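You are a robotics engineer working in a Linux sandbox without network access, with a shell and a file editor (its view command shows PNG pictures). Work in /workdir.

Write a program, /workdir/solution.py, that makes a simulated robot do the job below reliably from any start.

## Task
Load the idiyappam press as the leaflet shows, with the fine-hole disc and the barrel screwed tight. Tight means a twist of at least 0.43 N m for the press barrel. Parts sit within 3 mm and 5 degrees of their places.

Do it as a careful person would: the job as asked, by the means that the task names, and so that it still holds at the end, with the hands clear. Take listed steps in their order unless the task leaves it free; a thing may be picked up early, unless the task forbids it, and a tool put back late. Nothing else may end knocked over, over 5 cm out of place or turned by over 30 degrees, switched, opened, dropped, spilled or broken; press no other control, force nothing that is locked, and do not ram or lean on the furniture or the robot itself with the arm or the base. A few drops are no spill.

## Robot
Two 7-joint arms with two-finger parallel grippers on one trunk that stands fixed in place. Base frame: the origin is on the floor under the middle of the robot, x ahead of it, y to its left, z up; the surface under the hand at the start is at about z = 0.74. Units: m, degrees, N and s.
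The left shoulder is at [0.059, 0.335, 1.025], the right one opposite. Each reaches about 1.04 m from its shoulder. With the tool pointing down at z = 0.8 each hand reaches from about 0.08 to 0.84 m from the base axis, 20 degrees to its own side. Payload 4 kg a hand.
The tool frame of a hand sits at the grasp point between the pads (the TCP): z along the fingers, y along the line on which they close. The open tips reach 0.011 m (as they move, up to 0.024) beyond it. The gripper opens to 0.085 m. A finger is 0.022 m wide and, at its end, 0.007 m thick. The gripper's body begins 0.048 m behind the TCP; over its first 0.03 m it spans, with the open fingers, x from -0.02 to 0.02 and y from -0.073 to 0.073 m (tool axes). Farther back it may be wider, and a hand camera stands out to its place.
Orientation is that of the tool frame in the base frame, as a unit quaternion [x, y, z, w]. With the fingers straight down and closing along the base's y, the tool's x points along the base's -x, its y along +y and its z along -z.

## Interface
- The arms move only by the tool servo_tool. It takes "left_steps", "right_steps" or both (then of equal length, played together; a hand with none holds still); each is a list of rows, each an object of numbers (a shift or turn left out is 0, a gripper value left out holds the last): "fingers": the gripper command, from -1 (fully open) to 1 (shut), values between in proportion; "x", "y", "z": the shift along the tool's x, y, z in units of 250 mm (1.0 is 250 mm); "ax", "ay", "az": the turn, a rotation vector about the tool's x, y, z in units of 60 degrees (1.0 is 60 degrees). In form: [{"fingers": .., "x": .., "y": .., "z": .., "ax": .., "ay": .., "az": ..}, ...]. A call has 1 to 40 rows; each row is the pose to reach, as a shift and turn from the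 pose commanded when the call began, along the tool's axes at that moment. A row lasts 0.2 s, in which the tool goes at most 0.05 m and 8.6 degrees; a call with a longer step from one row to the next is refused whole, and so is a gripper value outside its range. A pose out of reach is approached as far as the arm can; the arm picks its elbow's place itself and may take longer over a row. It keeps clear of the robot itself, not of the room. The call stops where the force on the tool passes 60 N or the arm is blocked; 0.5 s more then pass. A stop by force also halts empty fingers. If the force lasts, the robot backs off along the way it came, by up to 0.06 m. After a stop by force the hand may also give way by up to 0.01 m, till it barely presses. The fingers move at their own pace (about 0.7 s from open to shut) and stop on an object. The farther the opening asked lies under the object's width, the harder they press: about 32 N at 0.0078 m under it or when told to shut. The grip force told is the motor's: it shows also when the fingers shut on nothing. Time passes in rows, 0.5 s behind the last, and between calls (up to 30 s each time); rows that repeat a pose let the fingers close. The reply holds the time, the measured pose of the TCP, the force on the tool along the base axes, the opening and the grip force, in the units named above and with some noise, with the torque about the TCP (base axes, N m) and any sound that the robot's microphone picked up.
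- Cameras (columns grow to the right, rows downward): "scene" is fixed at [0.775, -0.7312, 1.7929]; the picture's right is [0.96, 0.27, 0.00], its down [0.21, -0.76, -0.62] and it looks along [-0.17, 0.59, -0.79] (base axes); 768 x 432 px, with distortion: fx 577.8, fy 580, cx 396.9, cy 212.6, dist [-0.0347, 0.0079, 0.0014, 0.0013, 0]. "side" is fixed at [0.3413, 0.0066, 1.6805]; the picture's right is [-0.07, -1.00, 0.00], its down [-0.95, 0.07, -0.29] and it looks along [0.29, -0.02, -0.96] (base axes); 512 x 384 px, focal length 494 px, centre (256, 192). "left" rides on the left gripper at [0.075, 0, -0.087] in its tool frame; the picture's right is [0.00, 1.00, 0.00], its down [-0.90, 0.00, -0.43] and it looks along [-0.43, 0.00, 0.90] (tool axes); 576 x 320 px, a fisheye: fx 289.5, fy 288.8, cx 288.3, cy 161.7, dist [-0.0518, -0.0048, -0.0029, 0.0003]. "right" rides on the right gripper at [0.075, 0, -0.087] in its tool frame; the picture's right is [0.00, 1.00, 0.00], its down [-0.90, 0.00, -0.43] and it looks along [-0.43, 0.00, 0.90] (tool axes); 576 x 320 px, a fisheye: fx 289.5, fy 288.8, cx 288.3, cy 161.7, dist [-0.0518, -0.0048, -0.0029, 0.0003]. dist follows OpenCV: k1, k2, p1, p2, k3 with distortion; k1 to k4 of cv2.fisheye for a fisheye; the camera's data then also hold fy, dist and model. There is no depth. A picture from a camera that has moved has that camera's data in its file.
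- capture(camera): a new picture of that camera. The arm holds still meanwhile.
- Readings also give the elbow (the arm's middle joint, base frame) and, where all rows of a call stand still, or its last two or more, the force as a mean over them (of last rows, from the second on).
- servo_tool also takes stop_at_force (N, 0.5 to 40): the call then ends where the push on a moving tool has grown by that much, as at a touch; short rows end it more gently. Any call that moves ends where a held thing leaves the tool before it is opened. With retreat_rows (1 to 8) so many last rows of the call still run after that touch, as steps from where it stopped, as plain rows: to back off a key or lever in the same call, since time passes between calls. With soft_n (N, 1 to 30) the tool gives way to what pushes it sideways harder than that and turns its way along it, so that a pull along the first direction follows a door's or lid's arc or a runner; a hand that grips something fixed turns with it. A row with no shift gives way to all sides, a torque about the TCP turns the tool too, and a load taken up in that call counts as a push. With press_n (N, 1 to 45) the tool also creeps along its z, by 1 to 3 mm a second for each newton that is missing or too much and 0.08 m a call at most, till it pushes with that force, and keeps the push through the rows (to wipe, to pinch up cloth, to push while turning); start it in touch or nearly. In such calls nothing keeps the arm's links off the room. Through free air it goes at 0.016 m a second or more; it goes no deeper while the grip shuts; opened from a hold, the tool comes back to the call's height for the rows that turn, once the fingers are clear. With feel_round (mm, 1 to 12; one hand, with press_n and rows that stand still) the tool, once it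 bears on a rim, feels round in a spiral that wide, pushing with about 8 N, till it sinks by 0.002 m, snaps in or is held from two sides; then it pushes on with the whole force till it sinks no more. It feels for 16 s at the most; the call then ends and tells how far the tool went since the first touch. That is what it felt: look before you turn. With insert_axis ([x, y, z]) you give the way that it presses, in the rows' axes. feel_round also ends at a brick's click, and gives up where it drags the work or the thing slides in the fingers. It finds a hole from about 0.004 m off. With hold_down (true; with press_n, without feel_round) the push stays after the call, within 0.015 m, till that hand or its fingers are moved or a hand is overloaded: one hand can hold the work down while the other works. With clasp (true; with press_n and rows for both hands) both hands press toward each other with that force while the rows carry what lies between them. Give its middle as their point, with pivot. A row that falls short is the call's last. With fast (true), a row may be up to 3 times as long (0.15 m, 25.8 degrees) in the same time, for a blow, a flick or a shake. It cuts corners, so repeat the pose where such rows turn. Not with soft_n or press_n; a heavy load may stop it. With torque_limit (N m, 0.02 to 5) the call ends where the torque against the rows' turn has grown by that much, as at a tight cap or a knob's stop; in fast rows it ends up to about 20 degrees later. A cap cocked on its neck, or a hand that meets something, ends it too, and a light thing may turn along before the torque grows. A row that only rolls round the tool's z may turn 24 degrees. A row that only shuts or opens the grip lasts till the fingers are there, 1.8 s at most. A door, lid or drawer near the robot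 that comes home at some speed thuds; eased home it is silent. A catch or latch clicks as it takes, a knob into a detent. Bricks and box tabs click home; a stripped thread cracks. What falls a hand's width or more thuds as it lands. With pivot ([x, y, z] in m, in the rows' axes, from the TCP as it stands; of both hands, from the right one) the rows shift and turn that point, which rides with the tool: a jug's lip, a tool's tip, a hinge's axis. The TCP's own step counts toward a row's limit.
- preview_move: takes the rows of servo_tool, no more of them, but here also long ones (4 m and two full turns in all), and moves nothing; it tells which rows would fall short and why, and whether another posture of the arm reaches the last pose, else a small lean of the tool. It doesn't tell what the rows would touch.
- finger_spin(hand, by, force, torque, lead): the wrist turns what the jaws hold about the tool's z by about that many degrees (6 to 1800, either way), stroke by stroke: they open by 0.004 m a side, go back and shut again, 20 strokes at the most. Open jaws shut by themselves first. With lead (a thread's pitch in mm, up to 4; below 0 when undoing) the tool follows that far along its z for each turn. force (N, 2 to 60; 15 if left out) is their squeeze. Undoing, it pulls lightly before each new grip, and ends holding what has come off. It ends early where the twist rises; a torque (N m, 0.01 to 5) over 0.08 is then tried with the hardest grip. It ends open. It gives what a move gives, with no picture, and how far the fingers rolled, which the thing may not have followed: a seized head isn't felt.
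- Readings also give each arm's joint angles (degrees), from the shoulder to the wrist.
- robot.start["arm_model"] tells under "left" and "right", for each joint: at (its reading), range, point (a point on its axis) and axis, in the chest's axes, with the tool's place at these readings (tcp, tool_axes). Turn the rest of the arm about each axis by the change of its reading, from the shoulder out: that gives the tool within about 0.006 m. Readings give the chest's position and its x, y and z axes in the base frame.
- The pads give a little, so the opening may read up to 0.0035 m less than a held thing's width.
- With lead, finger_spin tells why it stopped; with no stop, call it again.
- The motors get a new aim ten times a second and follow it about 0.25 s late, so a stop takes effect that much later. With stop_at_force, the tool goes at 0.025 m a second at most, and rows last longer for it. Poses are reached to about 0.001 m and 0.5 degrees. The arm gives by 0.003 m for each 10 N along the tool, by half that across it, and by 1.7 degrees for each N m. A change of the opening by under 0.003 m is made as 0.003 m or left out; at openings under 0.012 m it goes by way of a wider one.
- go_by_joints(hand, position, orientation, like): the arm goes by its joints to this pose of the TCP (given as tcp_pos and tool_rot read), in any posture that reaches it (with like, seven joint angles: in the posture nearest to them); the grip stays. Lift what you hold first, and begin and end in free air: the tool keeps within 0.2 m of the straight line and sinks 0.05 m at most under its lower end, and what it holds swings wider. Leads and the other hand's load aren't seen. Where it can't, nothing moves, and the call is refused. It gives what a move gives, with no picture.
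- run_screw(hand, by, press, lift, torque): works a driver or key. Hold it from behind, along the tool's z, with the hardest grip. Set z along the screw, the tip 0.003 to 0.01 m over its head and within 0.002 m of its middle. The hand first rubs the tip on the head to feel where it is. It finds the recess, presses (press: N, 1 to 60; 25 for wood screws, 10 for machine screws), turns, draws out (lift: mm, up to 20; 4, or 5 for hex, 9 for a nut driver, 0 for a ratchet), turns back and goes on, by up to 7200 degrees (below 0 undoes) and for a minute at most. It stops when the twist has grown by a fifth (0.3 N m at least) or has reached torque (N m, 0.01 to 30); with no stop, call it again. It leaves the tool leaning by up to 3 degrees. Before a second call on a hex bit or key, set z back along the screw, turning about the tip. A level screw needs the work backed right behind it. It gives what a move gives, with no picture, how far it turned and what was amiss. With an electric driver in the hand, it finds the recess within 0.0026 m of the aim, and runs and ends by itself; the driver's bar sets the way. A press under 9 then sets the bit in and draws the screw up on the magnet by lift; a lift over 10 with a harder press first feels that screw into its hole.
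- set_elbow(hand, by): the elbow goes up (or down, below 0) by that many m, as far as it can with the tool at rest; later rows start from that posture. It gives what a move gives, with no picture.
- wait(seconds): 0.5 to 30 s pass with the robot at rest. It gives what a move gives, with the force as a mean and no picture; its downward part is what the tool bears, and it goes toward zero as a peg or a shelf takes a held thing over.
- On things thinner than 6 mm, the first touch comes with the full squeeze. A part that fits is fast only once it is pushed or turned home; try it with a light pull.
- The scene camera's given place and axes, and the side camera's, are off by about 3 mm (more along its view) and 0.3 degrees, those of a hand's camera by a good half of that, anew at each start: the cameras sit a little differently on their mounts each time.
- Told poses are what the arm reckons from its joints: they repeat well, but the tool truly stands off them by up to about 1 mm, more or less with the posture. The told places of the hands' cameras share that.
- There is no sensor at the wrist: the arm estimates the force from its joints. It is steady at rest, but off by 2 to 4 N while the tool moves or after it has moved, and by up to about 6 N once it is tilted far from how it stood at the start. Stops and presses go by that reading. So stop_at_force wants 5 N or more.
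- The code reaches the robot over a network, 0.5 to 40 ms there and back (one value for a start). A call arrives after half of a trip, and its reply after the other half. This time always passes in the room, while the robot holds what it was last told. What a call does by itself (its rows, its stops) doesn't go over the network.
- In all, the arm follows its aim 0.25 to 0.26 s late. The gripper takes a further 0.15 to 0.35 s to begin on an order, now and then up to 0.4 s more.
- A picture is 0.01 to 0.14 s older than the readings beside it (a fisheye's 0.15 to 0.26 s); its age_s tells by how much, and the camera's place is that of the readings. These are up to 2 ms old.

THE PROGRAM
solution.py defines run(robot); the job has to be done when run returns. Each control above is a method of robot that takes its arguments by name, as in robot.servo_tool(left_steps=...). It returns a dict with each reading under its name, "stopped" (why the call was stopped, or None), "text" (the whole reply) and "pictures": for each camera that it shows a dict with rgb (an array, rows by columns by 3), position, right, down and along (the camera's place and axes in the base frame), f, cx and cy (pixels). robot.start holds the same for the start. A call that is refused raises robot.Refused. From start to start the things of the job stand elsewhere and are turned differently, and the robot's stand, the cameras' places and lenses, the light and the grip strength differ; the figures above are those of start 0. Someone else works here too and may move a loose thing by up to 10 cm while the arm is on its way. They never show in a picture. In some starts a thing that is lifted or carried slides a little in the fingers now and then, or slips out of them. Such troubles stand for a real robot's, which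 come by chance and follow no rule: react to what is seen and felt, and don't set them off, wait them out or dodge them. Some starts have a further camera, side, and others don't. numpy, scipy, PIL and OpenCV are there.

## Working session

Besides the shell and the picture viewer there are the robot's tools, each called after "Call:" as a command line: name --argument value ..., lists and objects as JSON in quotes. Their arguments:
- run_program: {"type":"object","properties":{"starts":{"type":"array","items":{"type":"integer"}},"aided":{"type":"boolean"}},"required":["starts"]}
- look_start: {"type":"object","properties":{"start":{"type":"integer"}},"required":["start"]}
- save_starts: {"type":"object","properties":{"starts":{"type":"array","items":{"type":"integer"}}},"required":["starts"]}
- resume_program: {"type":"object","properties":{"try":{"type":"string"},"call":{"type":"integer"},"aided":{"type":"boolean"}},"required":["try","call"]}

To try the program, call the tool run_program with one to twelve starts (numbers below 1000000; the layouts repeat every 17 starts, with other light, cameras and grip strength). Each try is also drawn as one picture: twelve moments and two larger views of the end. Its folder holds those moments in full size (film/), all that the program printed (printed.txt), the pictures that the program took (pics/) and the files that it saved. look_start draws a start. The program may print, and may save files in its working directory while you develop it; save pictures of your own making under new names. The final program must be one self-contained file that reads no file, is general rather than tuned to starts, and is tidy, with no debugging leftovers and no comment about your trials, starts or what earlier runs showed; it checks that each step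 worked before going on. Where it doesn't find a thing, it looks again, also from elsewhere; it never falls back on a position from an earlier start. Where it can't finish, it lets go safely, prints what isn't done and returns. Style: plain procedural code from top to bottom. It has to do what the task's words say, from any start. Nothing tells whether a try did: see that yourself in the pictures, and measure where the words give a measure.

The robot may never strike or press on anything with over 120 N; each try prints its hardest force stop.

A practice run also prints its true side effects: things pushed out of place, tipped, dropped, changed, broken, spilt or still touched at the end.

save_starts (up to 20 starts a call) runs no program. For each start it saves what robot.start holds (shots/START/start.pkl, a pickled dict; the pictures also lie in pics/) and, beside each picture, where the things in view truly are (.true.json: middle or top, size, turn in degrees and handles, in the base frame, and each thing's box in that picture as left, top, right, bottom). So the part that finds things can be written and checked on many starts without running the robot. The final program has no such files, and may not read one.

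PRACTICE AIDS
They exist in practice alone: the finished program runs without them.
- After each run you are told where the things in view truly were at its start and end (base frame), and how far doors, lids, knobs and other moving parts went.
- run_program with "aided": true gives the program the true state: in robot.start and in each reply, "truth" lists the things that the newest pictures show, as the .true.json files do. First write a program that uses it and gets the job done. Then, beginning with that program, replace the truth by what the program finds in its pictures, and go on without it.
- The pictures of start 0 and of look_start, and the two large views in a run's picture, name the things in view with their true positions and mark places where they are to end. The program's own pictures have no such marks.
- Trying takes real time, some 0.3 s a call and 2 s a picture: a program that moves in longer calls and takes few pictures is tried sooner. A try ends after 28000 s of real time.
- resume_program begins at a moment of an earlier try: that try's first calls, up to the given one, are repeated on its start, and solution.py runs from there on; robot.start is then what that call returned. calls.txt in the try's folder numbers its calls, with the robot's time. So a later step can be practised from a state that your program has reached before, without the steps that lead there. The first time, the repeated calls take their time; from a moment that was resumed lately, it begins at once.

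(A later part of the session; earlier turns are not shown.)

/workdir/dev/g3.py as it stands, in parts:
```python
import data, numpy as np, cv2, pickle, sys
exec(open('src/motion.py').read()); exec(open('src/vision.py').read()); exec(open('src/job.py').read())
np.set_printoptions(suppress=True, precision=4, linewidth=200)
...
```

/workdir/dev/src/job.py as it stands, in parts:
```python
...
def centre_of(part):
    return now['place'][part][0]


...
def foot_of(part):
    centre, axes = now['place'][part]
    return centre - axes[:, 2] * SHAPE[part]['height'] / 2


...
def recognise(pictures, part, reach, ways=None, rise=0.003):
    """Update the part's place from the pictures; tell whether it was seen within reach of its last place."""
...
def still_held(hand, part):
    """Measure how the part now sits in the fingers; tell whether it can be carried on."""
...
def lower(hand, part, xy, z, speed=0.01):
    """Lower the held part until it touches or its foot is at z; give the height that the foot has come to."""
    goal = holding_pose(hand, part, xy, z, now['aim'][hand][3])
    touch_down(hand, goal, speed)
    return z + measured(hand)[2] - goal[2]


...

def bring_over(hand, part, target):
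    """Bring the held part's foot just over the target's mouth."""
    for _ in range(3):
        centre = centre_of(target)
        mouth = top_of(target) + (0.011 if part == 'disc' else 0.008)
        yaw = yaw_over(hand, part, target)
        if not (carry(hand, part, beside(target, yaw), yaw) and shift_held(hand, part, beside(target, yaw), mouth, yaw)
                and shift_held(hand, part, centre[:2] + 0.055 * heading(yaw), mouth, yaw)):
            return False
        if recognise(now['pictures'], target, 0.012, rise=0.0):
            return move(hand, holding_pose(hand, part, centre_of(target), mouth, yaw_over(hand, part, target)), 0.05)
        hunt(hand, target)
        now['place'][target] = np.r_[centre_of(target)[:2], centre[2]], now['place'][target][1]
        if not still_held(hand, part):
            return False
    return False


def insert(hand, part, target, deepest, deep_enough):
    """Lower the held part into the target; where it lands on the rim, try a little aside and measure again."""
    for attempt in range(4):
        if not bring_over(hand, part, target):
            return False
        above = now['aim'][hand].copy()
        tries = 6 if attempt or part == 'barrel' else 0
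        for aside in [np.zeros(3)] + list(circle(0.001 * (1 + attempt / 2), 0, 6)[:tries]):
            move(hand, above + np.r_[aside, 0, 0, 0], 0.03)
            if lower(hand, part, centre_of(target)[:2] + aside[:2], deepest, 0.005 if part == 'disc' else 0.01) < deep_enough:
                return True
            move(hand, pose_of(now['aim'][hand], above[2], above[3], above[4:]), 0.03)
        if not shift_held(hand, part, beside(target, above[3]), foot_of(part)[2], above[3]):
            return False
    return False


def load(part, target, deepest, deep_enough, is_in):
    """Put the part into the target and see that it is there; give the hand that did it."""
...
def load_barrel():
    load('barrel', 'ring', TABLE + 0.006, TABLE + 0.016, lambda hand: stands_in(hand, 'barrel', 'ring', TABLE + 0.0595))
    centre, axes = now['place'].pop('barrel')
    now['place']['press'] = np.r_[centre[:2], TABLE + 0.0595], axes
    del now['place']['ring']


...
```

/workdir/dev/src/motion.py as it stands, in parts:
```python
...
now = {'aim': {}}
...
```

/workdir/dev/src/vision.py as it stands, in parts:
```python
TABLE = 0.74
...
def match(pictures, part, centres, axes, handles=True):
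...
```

View /workdir/v/a.png

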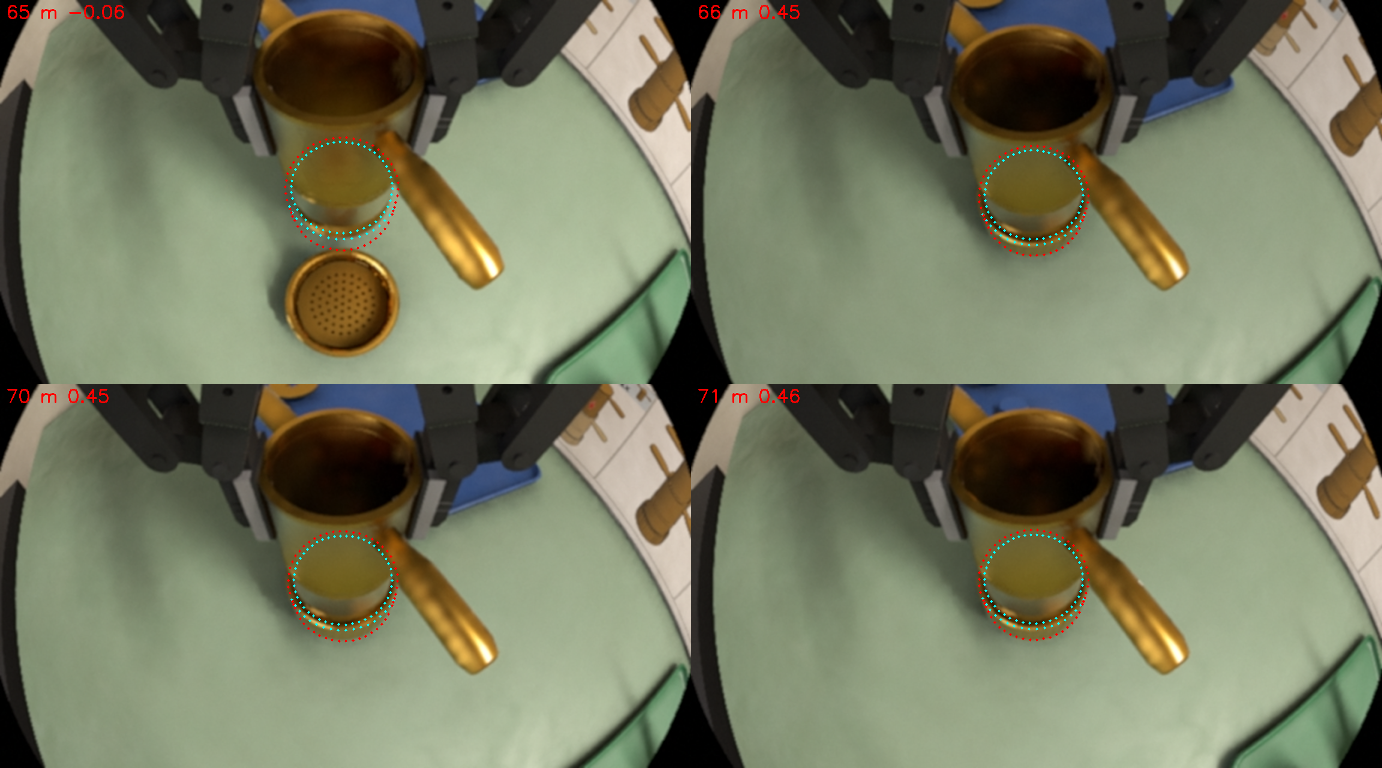

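```bash
cd /workdir/dev; python - <<'E'
s=open('src/job.py').read()
def rep(a,b):
    global s
    assert s.count(a)==1,(a,s.count(a))
    s=s.replace(a,b)
rep("""def bring_over(hand, part, target):""","""def ring_hangs_on_barrel():
    centre, axes = now['place']['barrel']
    return match(now['pictures'], 'ring', centre - 0.0485 * axes[:, 2], axes) > 0.25


def bring_over(hand, part, target):""")
rep("""        if recognise(now['pictures'], target, 0.012, rise=0.0):
            return move""","""        if recognise(now['pictures'], target, 0.012, rise=0.0) or (part == 'barrel' and ring_hangs_on_barrel()):
            return move""")
rep("""def insert(hand, part, target, deepest, deep_enough):""","""def foot_seen_below(hand, part, z):
    \"\"\"Whether the held part has slid in the fingers so that its foot is below z after all.\"\"\"
    held, place = now['held'], now['place'][part]
    still_held(hand, part)
    below = bool(now['held']) and foot_of(part)[2] < z
    now['held'], now['place'][part] = held, place
    return below


def insert(hand, part, target, deepest, deep_enough):""")
rep("""            if lower(hand, part, centre_of(target)[:2] + aside[:2], deepest, 0.005 if part == 'disc' else 0.01) < deep_enough:
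                return True
""","""            foot = lower(hand, part, centre_of(target)[:2] + aside[:2], deepest, 0.005 if part == 'disc' else 0.01)
            if foot < deep_enough or foot_seen_below(hand, part, deep_enough):
                return True
""")
rep("load('barrel', 'ring', TABLE + 0.006, TABLE + 0.016,","load('barrel', 'ring', TABLE + 0.006, TABLE + 0.018,")
open('src/job.py','w').write(s)
E
cd ../runs; for d in 051_start153 051_start158 051_start150; do echo $d; grep -E "L run_down|SEEN.*press|UNSEEN|TWIST" $d/full.txt | sed -E 's/ E \[.*//' | cut -c1-170 | sed -n '1,26p' | awk '/run_down/{print $1,$4,$5,$6,$7,$8,$9,$10,$11,$12,$13,$14,$15,$16} /TWIST/'; done
```

```text
051_start153
SEEN 0.015 [ 0.4511 -0.0002 0.7995] err [ 1.1 0.8 -0.5] foot err [1.1
184.0 [ 0.4511 -0.0002 0.819 ] [90. 0. 0.] err [-0.9 -2.9 -1.9] [0.1
SEEN 0.015 [0.4506 0.0011 0.8001] err [0.6 2.1 1.1] foot err [0.6 2.1] yaw
203.2 [0.4506 0.0011 0.8196] [90. 0. 0.] err [-0.3 -3.7 -3.4] [ 0.3 0.2
SEEN 0.015 [0.4509 0.0012 0.7992] err [0.9 2.2 1.2] foot err [0.9 2.2] yaw
223.0 [0.4509 0.0012 0.8187] [90. 0. 0.] err [ 0.1 -4.1 -3.6] [ 0.2
SEEN 0.015 [0.4517 0.0008 0.7981] err [0.7 1.8 1.1] foot err [0.7 1.8] yaw
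242.4 [0.4517 0.0008 0.8176] [90. 0. 0.] err [ 0.3 -3.6 -3.6] [ 0.4
SEEN 0.015 [0.4525 0.0011 0.797 ] err [0.5 2.1 1. ] foot err [0.5
261.8 [0.4525 0.0011 0.8165] [90. 0. 0.] err [-0.4 -3.4 -3.6] [ 0.2 0.2
SEEN 0.015 [0.4527 0.0013 0.7959] err [0.7 2.3 0.9] foot err [0.7 2.3] yaw
281.7 [0.4527 0.0013 0.8154] [90. 0. 0.] err [ 0.3 -4.6 -2.7] [-0.1 -0.
SEEN 0.015 [0.4536 0.0016 0.7957] err [0.6 2.6 1.7] foot err [0.6 2.6] yaw
301.7 [0.4536 0.0016 0.8152] [90. 0. 0.] err [ 1. -2.3 -2.5] [ 0.3
SEEN 0.015 [0.4554 0.0045 0.7957] err [0.4 2.5 1.7] foot err [0.4 2.5] yaw
321.3 [0.4554 0.0045 0.8152] [90. 0. 0.] err [ 1.6 -1.8 -2.7] [ 0.2
SEEN 0.015 [0.4575 0.008 0.7955] err [0.5 2. 1.5] foot err [0.5 2. ]
341.2 [0.4575 0.008 0.815 ] [90. 0. 0.] err [ 1.7 -2.9 -2.3] [
SEEN 0.015 [0.4597 0.0103 0.7957] err [0.7 2.3 1.7] foot err [0.7 2.3] yaw
361.0 [0.4597 0.0103 0.8152] [90. 0. 0.] err [ 1.3 -1.5 -2.4] [ 0.3
TWIST 0.88
051_start158
SEEN 0.015 [0.4476 0.003 0.7995] err [-0.4 3. -0.5] foot err [-0.4 3. ]
198.8 [0.4476 0.003 0.819 ] [90. 0. 0.] err [ 0.2 -1.2 -2.7] [
SEEN 0.015 [0.4468 0.0054 0.7993] err [-1.2 3.4 0.3] foot err [-1.2 3.4] yaw
218.6 [0.4468 0.0054 0.8188] [90. 0. 0.] err [ 0.7 -4.6 -2.8] [ 0.1
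SEEN 0.015 [0.4466 0.0057 0.799 ] err [-0.4 2.7 1. ] foot err [-0.4
238.5 [0.4466 0.0057 0.8185] [90. 0. 0.] err [ 1.1 -4.9 -3.5] [0.2 0.1
SEEN 0.015 [0.447 0.0059 0.798 ] err [0. 3.9 1. ] foot err [0.
258.7 [0.447 0.0059 0.8175] [90. 0. 0.] err [ 0.4 -5.2 -3.7] [-0.1 0.1
SEEN 0.015 [0.4455 0.0061 0.7968] err [-1.5 4.1 0.8] foot err [-1.5 4.1] yaw
278.9 [0.4455 0.0061 0.8163] [90. 0. 0.] err [-0. -5.8 -2.8] [ 0.2 0.
SEEN 0.015 [0.445 0.0056 0.7965] err [-0. 3.6 1.5] foot err [-0. 3.6] yaw
299.3 [0.445 0.0056 0.816 ] [90. 0. 0.] err [ 0.4 -4.9 -3.4] [
SEEN 0.015 [0.4447 0.0059 0.7956] err [-0.3 3.9 1.6] foot err [-0.3 3.9] yaw
319.6 [0.4447 0.0059 0.8151] [90. 0. 0.] err [ 0.2 -2.3 -2.7] [ 0.3
SEEN 0.015 [0.4441 0.0097 0.7954] err [0.1 3.7 1.4] foot err [0.1 3.7] yaw
340.0 [0.4441 0.0097 0.8149] [90. 0. 0.] err [ 0.9 -2.4 -2.6] [0.3 0.2
SEEN 0.015 [0.4444 0.0128 0.7953] err [-0.6 2.8 1.3] foot err [-0.6 2.8] yaw
360.2 [0.4444 0.0128 0.8148] [90. 0. 0.] err [ 1.7 -2.5 -2.6] [ 0.5
TWIST 0.7
051_start150
SEEN 0.015 [ 0.4509 -0.0014 0.7995] err [-0.1 -0.4 -0.5] foot err [-0.1 -0.4]
203.4 [ 0.4509 -0.0014 0.819 ] [90. 0. 0.] err [ 1.6 0.1 -2.7]
SEEN 0.015 [ 0.4521 -0.0002 0.7993] err [0.1 0.8 0.3] foot err [0.1 0.8]
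223.6 [ 0.4521 -0.0002 0.8188] [90. 0. 0.] err [-0.1 -2.1 -3.5] [ 0.3
SEEN 0.015 [ 0.4517 -0.0008 0.7983] err [-0.3 0.2 0.3] foot err [-0.3 0.2]
243.2 [ 0.4517 -0.0008 0.8178] [90. 0. 0.] err [ 0.4 -1.8 -3.2] [
SEEN 0.015 [ 0.4518 -0.0003 0.7976] err [-0.2 0.7 0.6] foot err [-0.2 0.7]
263.1 [ 0.4518 -0.0003 0.8171] [90. 0. 0.] err [ 0.2 -3. -3.5] [
SEEN 0.015 [ 0.4518 -0.0004 0.7966] err [-0.2 0.6 0.6] foot err [-0.2 0.6]
283.1 [ 0.4518 -0.0004 0.8161] [90. 0. 0.] err [-0. -2.1 -3.7] [0.3 0.1
SEEN 0.015 [ 0.4511 -0.0007 0.7954] err [-0.9 0.3 0.4] foot err [-0.9 0.3]
302.8 [ 0.4511 -0.0007 0.8149] [90. 0. 0.] err [ 0.5 -1.2 -3.5] [
SEEN 0.015 [ 0.4513 -0.0004 0.7944] err [-0.7 1.6 0.4] foot err [-0.7 1.6]
322.8 [ 0.4513 -0.0004 0.8139] [90. 0. 0.] err [ 2.6 -1.6 -2.5] [
TWIST 1.04
```

```bash
cd /workdir/dev; cat build.sh; wc -l src/*.py; ls ../runs | tail -5
```

```text
#!/bin/bash
cd /workdir/dev/src; cat motion.py vision.py job.py hooks2.py $@ > /workdir/solution.py; python -m pyflakes /workdir/solution.py 2>/dev/null | head; python -c "exec(open('/workdir/solution.py').read())"
   183 src/aided1.py
   179 src/aided2.py
    24 src/exp.py
    21 src/exp2.py
    49 src/hooks.py
   108 src/hooks2.py
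   843 src/job.py
   621 src/job_035.py
   824 src/job_040.py
   821 src/job_047.py
   135 src/motion.py
   194 src/vision.py
   191 src/vision_038.py
   193 src/vision_040.py
  4386 total
051_start154
051_start155
051_start156
051_start157
051_start158
```

```bash
cd /workdir/dev; cat src/motion.py
```

```text
import numpy as np
import cv2
from scipy.spatial.transform import Rotation

DOWN = np.diag([-1.0, 1.0, -1.0])
SHOULDER = {'left': np.array([0.059, 0.335, 1.025]), 'right': np.array([0.059, -0.335, 1.025])}
SIDE = {'left': 1, 'right': -1}
WRIST_TO_TCP = 0.3095
REACH = 0.722
OPEN = 0.085
now = {'aim': {}}


def heading(degrees):
    return np.array([np.cos(np.radians(degrees)), np.sin(np.radians(degrees))])


def bearing(v):
    return np.degrees(np.arctan2(v[1], v[0]))


def nearest(angle, wanted, period=360.0):
    return wanted + (angle - wanted + period / 2) % period - period / 2


def pose_of(xy, z, yaw, lean=(0.0, 0.0)):
    return np.array([xy[0], xy[1], z, yaw, lean[0], lean[1]], float)


def axes_of(pose):
    lean = Rotation.from_rotvec([pose[5], -pose[4], 0.0], degrees=True)
    return (lean * Rotation.from_euler('z', pose[3], degrees=True)).as_matrix() @ DOWN


def reading(hand, name):
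    return np.array(now['reply'][hand + '_' + name], float)


def measured(hand):
    axes = Rotation.from_quat(reading(hand, 'tool_rot')).as_matrix()
    out = axes[:2, 2]
    lean = np.degrees(np.arctan2(np.linalg.norm(out), -axes[2, 2])) * out / (np.linalg.norm(out) + 1e-12)
    flat = axes_of(pose_of((0, 0), 0, 0, lean)) @ DOWN
    yaw = bearing((flat.T @ axes @ DOWN)[:2, 0])
    place = reading(hand, 'tcp_pos')
    return pose_of(place, place[2], nearest(yaw, now['aim'][hand][3]), lean)


def tip_length(gap):
    return np.sqrt(0.057 ** 2 - (gap / 2 - 0.0055) ** 2) - 0.0324


def in_reach(hand, pose, way=None):
    pose = pose.copy()
    out = pose[:2] - SHOULDER[hand][:2]
    way = out / np.linalg.norm(out) if way is None else way * np.sign(way @ out)
    for _ in range(70):
        if np.linalg.norm(pose[:3] - WRIST_TO_TCP * axes_of(pose)[:, 2] - SHOULDER[hand]) < REACH:
            break
        pose[4:] += 0.5 * way
    return pose


def play(hand, poses, gap=None, **options):
    start = now['aim'][hand]
    back = axes_of(start).T
    rows = []
    for pose in poses:
        if np.allclose(pose[4:], start[4:]):
            turn = np.array([0.0, 0.0, start[3] - pose[3]])
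        else:
            turn = Rotation.from_matrix(back @ axes_of(pose)).as_rotvec(degrees=True)
        values = np.r_[back @ (pose[:3] - start[:3]) / 0.25, turn / 60]
        rows.append(dict(zip(('x', 'y', 'z', 'ax', 'ay', 'az'), values.tolist())))
        if gap is not None:
            rows[-1]['fingers'] = float(np.clip(1 - 2 * gap / OPEN, -1, 1))
    now['reply'] = now['robot'].servo_tool(**{hand + '_steps': rows}, **options)
    now['aim'][hand] = poses[-1].copy()
    if now['reply']['stopped']:
        now['aim'][hand] = measured(hand)
    return not now['reply']['stopped']


def glide(hand, goal, speed=0.2, gap=None, spin=40.0, **options):
    start = now['aim'][hand].copy()
    change = goal - start
    if not np.allclose(change[[0, 1, 2, 4, 5]], 0):
        spin = min(spin, 40.0)
    seconds = max(np.linalg.norm(change[:3]) / speed, (abs(change[3]) + np.linalg.norm(change[4:])) / spin)
    count = max(1, int(np.ceil(seconds / 0.2)))
    poses = [start + change * (i + 1) / count for i in range(count)] + [goal]
    most = 40 if np.allclose(change[4:], 0) else 20
    for first in range(0, len(poses), most):
        if not play(hand, poses[first:first + most], gap, **options):
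            return False
    return True


def move(hand, goal, speed=0.2, gap=None, **options):
    for _ in range(3):
        if not glide(hand, goal, speed, gap, **options):
            return False
        actual = measured(hand)
        if np.linalg.norm((actual - goal)[:3]) < 0.0016 and np.abs(actual - goal)[3:].max() < 1.2:
            return True
        now['aim'][hand] = actual
    return np.linalg.norm((actual - goal)[:3]) < 0.004


def shifted(hand, dz=0.0, dyaw=0.0):
    return now['aim'][hand] + [0, 0, dz, dyaw, 0, 0]


def fingers(hand, gap):
    play(hand, [now['aim'][hand]] * 3, gap)
    return float(reading(hand, 'finger_gap'))


def rest(seconds=0.5):
    now['reply'] = now['robot'].wait(seconds=seconds)


def tuck_elbow(hand):
    """Bring the elbow back up where turning the wrist has swung it out."""
    out = now['aim'][hand][:2] - SHOULDER[hand][:2]
    if (reading(hand, 'elbow') - SHOULDER[hand])[:2] @ heading(bearing(out) + 90 * SIDE[hand]) > 0.08:
        now['reply'] = now['robot'].set_elbow(hand=hand, by=0.3)


def take_posture(hand, pose, like=(-13, 31, -49, 82, 23, 79, 143)):
    now['reply'] = now['robot'].go_by_joints(
        hand=hand, position=pose[:3].tolist(), like=list(like),
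        orientation=Rotation.from_matrix(axes_of(pose)).as_quat().tolist())
    now['aim'][hand] = pose.copy()
    now['aim'][hand] = measured(hand)
```

```bash
cd /workdir/dev; sed -n 1,520p src/job.py
```

```text
# ---------------------------------------------------------------- finding the parts

STANDING = np.eye(3)
LYING = np.array([[0.0, 0, 1], [1, 0, 0], [0, 1, 0]])
FLOORS = {'ring': (TABLE,), 'disc': (0.756, 0.743), 'barrel': (0.743,), 'dough': (0.743,), 'plunger': (0.743,), 'press': (0.747,)}
SURVEY = ((0.50, 0.12, 1.00), (0.63, 0.22, 1.04), (0.55, 0.28, 1.08), (0.60, 0.12, 1.10))
SEEN = 0.68


def look(hand):
    picture = dict(now['robot'].capture(camera=hand)['pictures'][hand])
    tool = measured(hand)
    picture['axes'] = np.array([picture['right'], picture['down'], picture['along']], float).T
    picture['position'] = picture['position'] + axes_of(tool) @ now['mount'][hand]
    if hand not in now['table colour']:
        strip = np.stack(np.meshgrid(np.linspace(0.42, 0.47, 8), np.linspace(-0.1, 0.2, 30) * SIDE[hand], [TABLE]), -1)
        u, v = (w.round().astype(int).ravel() for w in project(picture, strip))
        height, width = picture['rgb'].shape[:2]
        now['table colour'][hand] = np.median(picture['rgb'][v.clip(0, height - 1), u.clip(0, width - 1)], 0)
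    return prepare(picture, now['table colour'][hand], tool, float(reading(hand, 'finger_gap')))


def centre_of(part):
    return now['place'][part][0]


def tilt_of(part):
    return np.degrees(np.arccos(np.clip(now['place'][part][1][2, 2], -1, 1)))


def handles_of(part):
    return bearing(now['place'][part][1][:2, 0])


def top_of(part):
    return surface(part, *now['place'][part])[:, 2].max()


def foot_of(part):
    centre, axes = now['place'][part]
    return centre - axes[:, 2] * SHAPE[part]['height'] / 2


def stances(part):
    """The ways in which the part may rest, each as the height of its middle and its axes."""
    shape = SHAPE[part]
    ways = [(floor + shape['height'] / 2, STANDING) for floor in FLOORS[part]]
    if part in ('barrel', 'dough', 'plunger'):
        ways += [(0.742 + shape['side'], turned(yaw) @ LYING) for yaw in range(0, 180 if part == 'dough' else 360, 15)]
    return ways


def fallen(part):
    """Whether the part is off its feet: a roll on its side, or the disc askew or down on the table or tray."""
    if part == 'disc':
        return tilt_of(part) > 7 or centre_of(part)[2] < 0.7505
    return tilt_of(part) > 45


def fine_disc(pictures, discs, close):
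    """Of the discs seen, the one with the fine holes, as a list of one or none; the others are noted as spares."""
    def holes(disc):
        doubts = sum(np.linalg.norm((disc[1] - plain)[:2]) < 0.02 for plain in now['plain'])
        return np.mean([fine_holes(picture, *disc[1:]) for picture in pictures]) - (0 if close else 0.1 * doubts)
    best = max(discs, key=holes)
    if holes(best) < (0.17 if close else 0.1):
        now['plain'] += [best[1]] if close else []
        return []
    others = now['spares'] + [centre for score, centre, _ in discs if score > 0.85]
    now['spares'] = [centre for centre in others if np.linalg.norm((centre - best[1])[:2]) > 0.02]
    now['plain'] += now['spares'] if close else []
    return [best]


def recognise(pictures, part, reach, ways=None, rise=0.003):
    """Update the part's place from the pictures; tell whether it was seen within reach of its last place."""
    last_centre, last_axes = now['place'][part]
    ways = ways or [(last_centre[2], last_axes)]
    others = [centre_of(other)[:2] for other in now['place'] if other not in (part, 'ring') and reach > 0.05]
    tip = 5 if part == 'disc' and len(pictures) == 2 and (len(ways) > 1 or fallen(part)) else 0
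    rise = 0.0005 if part == 'dough' else rise
    found = []
    for _, centre, axes in search(pictures, part, ways, last_centre, reach)[:8]:
        lying, handled = axes[2, 2] < 0.5, 'handle' in SHAPE[part]
        turn = (3, 3, 5) if lying and handled else (tip, tip, 5 * (lying or handled))
        centre, axes = fit(pictures, part, centre, axes, slack((0.01, 0.01, rise), turn))
        score = match(pictures, part, centre, axes)
        least = SEEN - 0.13 * (lying and handled and reach < 0.05)
        if score > least and all(np.linalg.norm(centre[:2] - xy) > 0.02 for xy in others):
            found.append((score, centre, axes))
    if found and part == 'disc':
        found = fine_disc(pictures, found, reach < 0.05)
    if found:
        now['place'][part] = max(found, key=lambda item: item[0])[1:]
        now['pictures'] = pictures
    return bool(found)


def bare_places(pictures, radius):
    """Places within the hands' reach where the pictures show nothing but table this far round."""
    places = np.stack(np.meshgrid(np.arange(0.39, 0.7, 0.02), np.arange(-0.34, 0.35, 0.02)), -1).reshape(-1, 2)
    patch = np.vstack([circle(share * radius, TABLE, 20) for share in (0.3, 0.65, 1)])
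    values = np.array([colours_at(picture, np.c_[places, np.zeros(len(places))][:, None] + patch) for picture in pictures])
    clear = values[..., CLEAR] > 0.5
    other = clear & ((np.abs(values[..., GOLD]) > 0.25) | (np.abs(values[..., WHITE]) > 0.55))
    return places[np.mean(other.any(0) | ~clear.any(0), 1) < 0.04]


def survey():
    """Find all the parts and the free room on the table."""
    pictures, parts = [], ('plunger', 'barrel', 'dough', 'ring', 'disc')
    for hand in SIDE:
        take_posture(hand, pose_of((0.52, 0.17 * SIDE[hand]), 1.0, 0))
    for x, y, z in SURVEY:
        for hand in SIDE:
            move(hand, pose_of((x, y * SIDE[hand]), z, 0), gap=OPEN)
            pictures.append(look(hand))
        for part in parts:
            if len(pictures) >= 4 and part not in now['place']:
                now['place'][part] = np.array([0.6, 0.0, TABLE]), STANDING
                if not recognise(pictures[-4:], part, 0.45, stances(part)[:1]):
                    del now['place'][part]
        if len(now['place']) == len(parts):
            now['bare'] = bare_places(pictures[:4], 0.04)
            return
    raise RuntimeError('not found: ' + ', '.join(part for part in parts if part not in now['place']))


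def hunt(hand, part):
    """Look round the part's last place from several sides."""
    last = centre_of(part)
    pictures = []
    for dx, dy, z, reach in ((0.02, -0.03, 0.97, 0), (-0.02, 0.06, 1.0, 0.14), (0.04, -0.06, 1.02, 0.2),
                             (-0.08, 0.0, 1.05, 0.3), (0.0, 0.12, 1.08, 0.4), (0.0, -0.12, 1.08, 0.4)):
        xy = np.clip(last[0] + dx, 0.45, 0.66), last[1] + dy
        travel(hand, pose_of(xy, z, 10 * SIDE[hand]))
        pictures = pictures[-1:] + [look(hand)]
        if reach and recognise(pictures, part, reach, stances(part)):
            return
    raise RuntimeError(f'the {part} is not to be found')


def view(hand, part, yaw, gap=None, aside=(0.0, 0.0)):
    """Take a picture from where the camera looks nearly straight down on the part."""
    xy = centre_of(part)[:2] + 0.035 * heading(yaw) + aside
    travel(hand, pose_of(xy, max(0.885, top_of(part) + 0.05), yaw), gap)
    return look(hand)


def find(hand, part, yaw=None, gap=None):
    for _ in range(4):
        picture = view(hand, part, grasp_pose(hand, part)[3] if yaw is None else yaw, gap)
        if recognise([picture], part, 0.015):
            return picture
        hunt(hand, part)
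    raise RuntimeError(f'the {part} cannot be made out')


def calibrate(hand, yaws):
    """Work out how the hand's camera sits on its mount from views of the ring out of opposite directions."""
    make_way(hand)
    for _ in range(3):
        find(hand, 'ring', yaws[0], OPEN)
        centre = np.r_[centre_of('ring')[:2], TABLE + 0.011]
        rows, places = [], []
        for yaw, aside in ((yaws[0], 0.06), (yaws[0], -0.06), (yaws[1], 0.06), (yaws[1], -0.06)):
            travel(hand, pose_of(centre[:2] + 0.03 * heading(yaw) + aside * heading(yaw + 90), 0.83, yaw), height=0.83)
            picture = look(hand)
            seen = fit([picture], 'ring', centre, STANDING, slack((0.01, 0.01, 0)), (8, 6, 4, 3, 2, 1.5, 1.2, 1.2))[0]
            sight = seen - picture['position']
            onto_table = np.eye(3)[:2] - np.outer(sight[:2] / sight[2], UP)
            rows.append(np.hstack([np.eye(2), -onto_table @ axes_of(measured(hand))]))
            places.append(seen[:2])
        solution = np.linalg.lstsq(np.vstack(rows), np.concatenate(places), rcond=None)[0]
        if np.abs(np.vstack(rows) @ solution - np.concatenate(places)).max() < 0.001:
            now['mount'][hand] = now['mount'][hand] + solution[2:]
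            now['place']['ring'] = np.r_[solution[:2], centre[2]], STANDING
            return
    raise RuntimeError(f'the {hand} camera cannot be checked')


# ---------------------------------------------------------------- keeping clear of things

GRIP = {
    'ring': dict(depth=-0.0015, open=OPEN, shut=0.0, width=0.058, yaw=30, hand=None),
    'disc': dict(depth=-0.0165, open=0.070, shut=0.044, width=0.049, yaw=80, hand='left'),
    'barrel': dict(depth=0.017, open=0.080, shut=0.0, width=0.050, yaw=60, hand='left'),
    'dough': dict(depth=0.0075, open=0.045, shut=None, width=0.03495, yaw=30, hand='right'),
    'plunger': dict(depth=0.017, open=0.075, shut=0.0, width=0.042, yaw=60, hand='right'),
}
HANDLE_OFFSET = 32
CARRY_HEIGHT = 0.764


def surface(part, centre, axes):
    shape = SHAPE[part]
    heights = np.linspace(-0.5, 0.5, 2 + int(shape['height'] / 0.02)) * shape['height']
    points = [circle(shape['side'], z, 16) for z in heights]
    if 'handle' in shape:
        points += [circle(0.006, x, 4)[:, ::-1] + shape['handle'] * UP for x in np.linspace(-0.075, 0.075, 16)]
    return centre + np.vstack(points) @ axes.T


def obstacles(*left_out):
    clouds = [surface(part, *place) for part, place in now['place'].items() if part not in left_out]
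    return np.vstack(clouds + [surface('disc', spare, STANDING) for spare in now['spares']] + [np.zeros((1, 3))])


def room(pose, gap, points, held=None):
    """Least distance of the points from the hand coming down to this pose, and from the part that it carries."""
    x, y, z = ((points - pose[:3]) @ axes_of(pose)).T
    y, tip = np.abs(y), tip_length(gap)
    boxes = ((0.0, 0.011, gap / 2 + 0.012, tip), (0.0, 0.02, gap / 2 + 0.033, tip - 0.042),
             (0.0, 0.022, 0.064 + gap / 9, -0.048), (0.03, 0.07, 0.04, -0.065))
    least = min(np.linalg.norm(np.maximum([np.abs(x - middle) - half_x, y - half_y, z - end], 0), axis=0).min()
                for middle, half_x, half_y, end in boxes)
    if held:
        offset, frame = now['held']
        x, y, z = ((points - pose[:3] - axes_of(pose) @ offset) @ axes_of(pose) @ frame).T
        least = min(least, np.hypot(x, y).min() - SHAPE[held]['side'])
        if 'handle' in SHAPE[held]:
            beyond = [np.abs(x) - 0.075, np.abs(y) - 0.006, SHAPE[held]['handle'] - 0.03 - z]
            least = min(least, np.linalg.norm(np.maximum(beyond, 0), axis=0).min())
    return least


def towards_free_room(xy):
    offsets = now['bare'] - xy
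    return np.exp(-np.linalg.norm(offsets, axis=1) / 0.02) @ unit(offsets)


def grasp_pose(hand, part, near_yaw=None):
    """The way of taking the part that leaves the hand most room."""
    centre, axes = now['place'][part]
    grip, shape = GRIP[part], SHAPE[part]
    wanted = grip['yaw'] * SIDE[hand] if near_yaw is None else near_yaw
    middle = np.clip(centre[2], 0.766, 0.770) if part == 'dough' else centre[2]
    if tilt_of(part) > 7 and fallen(part):
        yaws = bearing(-axes[:2, 2]) + np.arange(-720, 721, 360 if 'handle' in shape else 180)
        poses = [pose_of(centre[:2] + 0.006 * (unit(axes[:2, 2]) if part == 'disc' else -heading(yaw)), 0.771, yaw)
                 for yaw in yaws if -30 <= yaw * SIDE[hand] <= 330]
    else:
        yaws = wanted + np.arange(-180, 181, 10)
        if fallen(part) and near_yaw is None:
            yaws = bearing(towards_free_room(centre[:2])) + 45 * now['misses'] + np.arange(-720, 721, 180)
        if 'handle' in shape:
            yaws = handles_of(part) + np.add.outer(np.arange(-540, 541, 180), [-HANDLE_OFFSET, HANDLE_OFFSET]).ravel()
        poses = [pose_of(centre, middle + shape['height'] / 2 - grip['depth'], yaw) for yaw in yaws if 0 <= yaw * SIDE[hand] <= 290]
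    points = obstacles(part)
    weight = 0.00005 if near_yaw is None else 0.0002
    return max((in_reach(hand, pose) for pose in poses),
               key=lambda pose: min(room(pose, grip['open'], points), 0.018) - weight * abs(pose[3] - wanted))


def travel(hand, goal, gap=None, height=0.885):
    """Go up, across and down to the goal."""
    start = now['aim'][hand]
    height = max([height] + [top_of(part) + 0.045 for part in now['place'] if top_of(part) > 0.87])
    height += 0.075 if now['held'] else 0
    if start[2] < height - 0.002:
        move(hand, in_reach(hand, pose_of(start, height, start[3])))
    tuck_elbow(hand)
    for _ in range(3):
        turn = goal[3] - now['aim'][hand][3]
        if abs(turn) > 60 and not np.any(now['aim'][hand][4:].round()):
            glide(hand, shifted(hand, dyaw=np.clip(turn, -120, 120)), spin=110)
            tuck_elbow(hand)
    if goal[2] < height:
        glide(hand, in_reach(hand, pose_of(goal, height, goal[3])), gap=gap)
    move(hand, in_reach(hand, goal), gap=gap)


def parked(hand):
    return pose_of((0.42, 0.32 * SIDE[hand]), 0.98, 30 * SIDE[hand])


def make_way(hand):
    """Take the other hand out of this one's way."""
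    other = 'right' if hand == 'left' else 'left'
    if np.linalg.norm((now['aim'][other] - parked(other))[:3]) > 0.01:
        travel(other, parked(other))


def hand_for(part):
    y = centre_of(part)[1]
    hand = GRIP[part]['hand']
    if hand is None or y * SIDE[hand] < -0.12:
        hand = 'left' if y > 0 else 'right'
    make_way(hand)
    return hand


# ---------------------------------------------------------------- picking and carrying

SWING_YAW = {'left': 50, 'right': -80}


def set_dough_gap(hand):
    """Set the fingers a little under the dough's width, so that they slide on to it without squeezing.

    They stop on a coarse grid of openings, which shifts when they go by way of a narrow one.
    """
    wanted = GRIP['dough']['width']
    for between in (0.044,) + (0.0, 0.003, 0.006) * 4:
        fingers(hand, between)
        fingers(hand, 0.044)
        gap = fingers(hand, wanted)
        if abs(gap - wanted) < 0.00042 and abs(fingers(hand, gap + 0.001) - gap) < 0.0003:
            return True
    return False


def slide_on_dough(hand, pose):
    """Go down over the dough in short steps as long as it gives way easily; tell whether that got deep enough."""
    start = now['aim'][hand].copy()
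    if not (move(hand, shifted(hand, 0.012)) and set_dough_gap(hand) and move(hand, start, 0.05)):
        return False
    forces = []
    for step in np.linspace(start, pose, 17)[1:]:
        glide(hand, step, 0.008)
        forces.append(reading(hand, 'contact_force')[2])
        if forces[-1] - np.mean(forces[:3]) > 5.2:
            break
    return measured(hand)[2] - tip_length(GRIP['dough']['width']) < centre_of('dough')[2] + 0.002


def pinch_up_disc(hand, pose):
    """Feel for the ground beside a fallen disc and shut the fingertips along it."""
    fingers(hand, 0.056)
    touch_down(hand, pose_of(pose, 0.757, pose[3], pose[4:]), 0.005)
    now['aim'][hand][2] = measured(hand)[2]
    if now['aim'][hand][2] - tip_length(0.056) > centre_of('disc')[2] + 0.005:
        return 0.0
    glide(hand, shifted(hand, 0.001))
    return fingers(hand, GRIP['disc']['shut'])


def close_on(hand, part, pose):
    grip = GRIP[part]
    if part == 'dough':
        return slide_on_dough(hand, pose)
    if part == 'disc' and fallen(part):
        gap = pinch_up_disc(hand, pose)
    elif move(hand, pose, stop_at_force=8) or fallen(part):
        gap = fingers(hand, grip['shut'])
    else:
        return False
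    return abs(gap - grip['width']) < 0.003


def pick(hand, part):
    """Take the part by its top; where it has fallen over, set it upright first."""
    grip = GRIP[part]
    now['misses'] = 0
    for _ in range(8):
        above = find(hand, part, gap=grip['open'])
        pose = grasp_pose(hand, part)
        travel(hand, pose_of(pose, top_of(part) + 0.033, pose[3]), grip['open'])
        if not recognise([above, look(hand)], part, 0.008):
            hunt(hand, part)
            continue
        pose = grasp_pose(hand, part, pose[3])
        move(hand, in_reach(hand, pose_of(pose, top_of(part) + 0.03, pose[3])))
        now['source'] = centre_of(part)[:2]
        lying = tilt_of(part) > 45
        if not (close_on(hand, part, pose) and (lying or take_hold(hand, part))):
            now['misses'] += 1
            release(hand, grip['open'])
        elif lying:
            stand_up(hand, part)
        elif part == 'disc' and tilt_of(part) > 7:
            now['source'] = None
            put_down(hand, part)
        else:
            return
        hunt(hand, part)
    raise RuntimeError(f'the {part} cannot be picked up')


def take_hold(hand, part):
    """Note how the part sits in the fingers, which have centred it between them, and check that."""
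    centre, axes = now['place'][part]
    tool = measured(hand)
    offset, frame = axes_of(tool).T @ (centre - tool[:3]), axes_of(tool).T @ axes
    frame = Rotation.align_vectors([unit(frame[:, 2] * [1, 0, 1])], [frame[:, 2]])[0].as_matrix() @ frame
    now['grip'] = now['held'] = offset * [1, 0, 1], frame
    now['holder'] = hand, part
    return still_held(hand, part)


def still_held(hand, part):
    """Measure how the part now sits in the fingers; tell whether it can be carried on."""
    picture, tool = look(hand), measured(hand)
    frame = axes_of(tool)
    offset, turn = now['grip']
    long = SHAPE[part]['height'] > 0.05
    trials = [(slide, tip, twist) for slide in np.arange(0, 0.04 if long else 0.005, 0.002)
              for tip in (np.arange(-30, 31, 3) if long else [0])
              for twist in ((-8, -4, 0, 4, 8) if 'handle' in SHAPE[part] else [0])]
    slides, tips, twists = np.array(trials, float).T
    tipped = Rotation.from_rotvec(np.outer(tips, [0, 1, 0]), degrees=True).as_matrix()
    centres = tool[:3] + (tipped @ (offset + np.outer(slides, UP))[..., None])[..., 0] @ frame.T
    all_axes = frame @ tipped @ turn @ turned(twists)
    best = np.argmax(match([picture], part, centres, all_axes) - 2 * slides - 0.004 * (abs(tips) + abs(twists)))
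    give = (0.5, 2, 3) if 'handle' in SHAPE[part] else (0.3, 1, 0)
    centre, axes = fit([picture], part, centres[best], all_axes[best], slack((0.002, 0.002, 0.002), give, frame),
                       (3, 2, 1.5, 1.2, 1.2, 1.2))
    now['pictures'] = [picture]
    seen = match([picture], part, centre, axes) > (0.35 if part == 'dough' else 0.55)
    felt = reading(hand, 'finger_gap') > GRIP[part]['width'] - 0.003
    if not felt or not (seen or 'handle' in SHAPE[part]):
        now['held'] = None
        return False
    if seen:
        now['held'] = frame.T @ (centre - tool[:3]), frame.T @ axes
    now['place'][part] = tool[:3] + frame @ now['held'][0], frame @ now['held'][1]
    return now['held'][0][2] - offset[2] < 0.011 and now['held'][1][:, 2] @ turn[:, 2] > np.cos(np.radians(9))


def holding_pose(hand, part, xy, z, yaw):
    """The hand's pose that sets the held part upright with its foot at this place."""
    offset, frame = now['held']
    axis = axes_of(pose_of(xy, z, yaw)) @ frame[:, 2]
    lean = np.degrees(np.arctan2(axis[:2], axis[2]))
    pose = pose_of(xy, z, yaw, lean if np.linalg.norm(lean) > 0.7 else (0, 0))
    pose[:3] -= axes_of(pose) @ (offset - frame[:, 2] * SHAPE[part]['height'] / 2)
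    return in_reach(hand, pose)


def route(hand, part, xy, z, yaw):
    """Waypoints (x, y, yaw) for the foot of the held part that lead round the other things."""
    start, goal = np.r_[foot_of(part)[:2], now['aim'][hand][3]], np.r_[xy, yaw]
    points, step = obstacles(part), 0.03 if SHAPE[part]['height'] > 0.05 else 0.06
    below = holding_pose(hand, part, xy, z, yaw)[2]
    shifts = sorted(((dx, dy) for dx in np.arange(-5, 6) * 0.03 for dy in np.arange(-5, 6) * 0.03), key=np.linalg.norm)
    best = None
    for shift in shifts:
        via = (start + goal) / 2 + np.r_[shift, 0]
        lengths = np.linalg.norm((via - start)[:2]), np.linalg.norm((goal - via)[:2])
        if not 0.38 < via[0] < 0.76 or (best and sum(lengths) > best[0]):
            continue
        paths = [np.vstack([np.linspace(a, b, 1 + max(1, int(np.ceil(length / size))))[1:]
                            for a, b, length in ((start, via, lengths[0]), (via, goal, lengths[1]))]) for size in (0.01, step)]
        cramp = sum(max(0, 0.015 - room(pose_of(p, below, p[2]), GRIP[part]['width'], points, part)) for p in paths[0])
        if best is None or sum(lengths) + 10 * cramp < best[0]:
            best = sum(lengths) + 10 * cramp, paths[1]
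    return best[1] if best else [goal]


def shift_held(hand, part, xy, z, yaw, speed=0.08):
    for _ in range(3):
        arrived = move(hand, holding_pose(hand, part, xy, z, yaw), speed)
        if not still_held(hand, part):
            return False
        if arrived:
            return True
    return False


def carry(hand, part, xy, yaw):
    """Carry the part low over the table, looking at it on the way."""
    z = CARRY_HEIGHT + (0.004 if part == 'disc' else 0)
    if foot_of(part)[2] > z + 0.03:
        z = max(foot_of(part)[2], 0.85)
    if not shift_held(hand, part, foot_of(part)[:2], z, now['aim'][hand][3], 0.04):
        return False
    return all(shift_held(hand, part, point[:2], z, point[2]) for point in route(hand, part, xy, z, yaw))


def touch_down(hand, goal, speed):
    """Go down to the goal or until the tool bears on something."""
    for _ in range(2):
        before = reading(hand, 'contact_force')[2]
        if glide(hand, goal, speed, stop_at_force=5) or reading(hand, 'contact_force')[2] > before + 3:
            break


def lower(hand, part, xy, z, speed=0.01):
    """Lower the held part until it touches or its foot is at z; give the height that the foot has come to."""
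    goal = holding_pose(hand, part, xy, z, now['aim'][hand][3])
    touch_down(hand, goal, speed)
    return z + measured(hand)[2] - goal[2]


def release(hand, gap, rise=0.045):
    fingers(hand, gap)
    now['held'] = None
    move(hand, in_reach(hand, shifted(hand, rise)), 0.06)


def free_place(hand, part):
    """The nearest level place with room for the held part and the hand."""
    places = list(now['bare']) + ([] if now['source'] is None else [now['source']])
    points, yaw = obstacles(part), now['aim'][hand][3]
    for xy in sorted(places, key=lambda xy: np.linalg.norm(xy - foot_of(part)[:2])):
        if room(holding_pose(hand, part, xy, TABLE, yaw), GRIP[part]['width'] + 0.016, points, part) > 0.008:
            return xy
    return foot_of(part)[:2]


def put_down(hand, part):
    """Stand the part down, if the fingers still have it, and let go."""
    for _ in range(3):
        if not now['held']:
            break
        now['grip'] = now['held']
        xy = free_place(hand, part)
        if np.linalg.norm(xy - foot_of(part)[:2]) < 0.008 or carry(hand, part, xy, now['aim'][hand][3]):
            break
    if now['held']:
        foot = foot_of(part)
        move(hand, holding_pose(hand, part, foot[:2], min(foot[2] + 0.002, CARRY_HEIGHT), now['aim'][hand][3]), 0.03)
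        lower(hand, part, foot[:2], TABLE - 0.002 if part != 'dough' else TABLE + 0.001, 0.015)
    now['place'][part] = np.r_[now['aim'][hand][:2], FLOORS[part][-1] + SHAPE[part]['height'] / 2], turned(handles_of(part))
    release(hand, GRIP[part]['width'] + 0.016)


def sideways(xy, z, yaw, lean, back=0.0):
    """A pose with the fingers swung up toward the level, the camera above them."""
```

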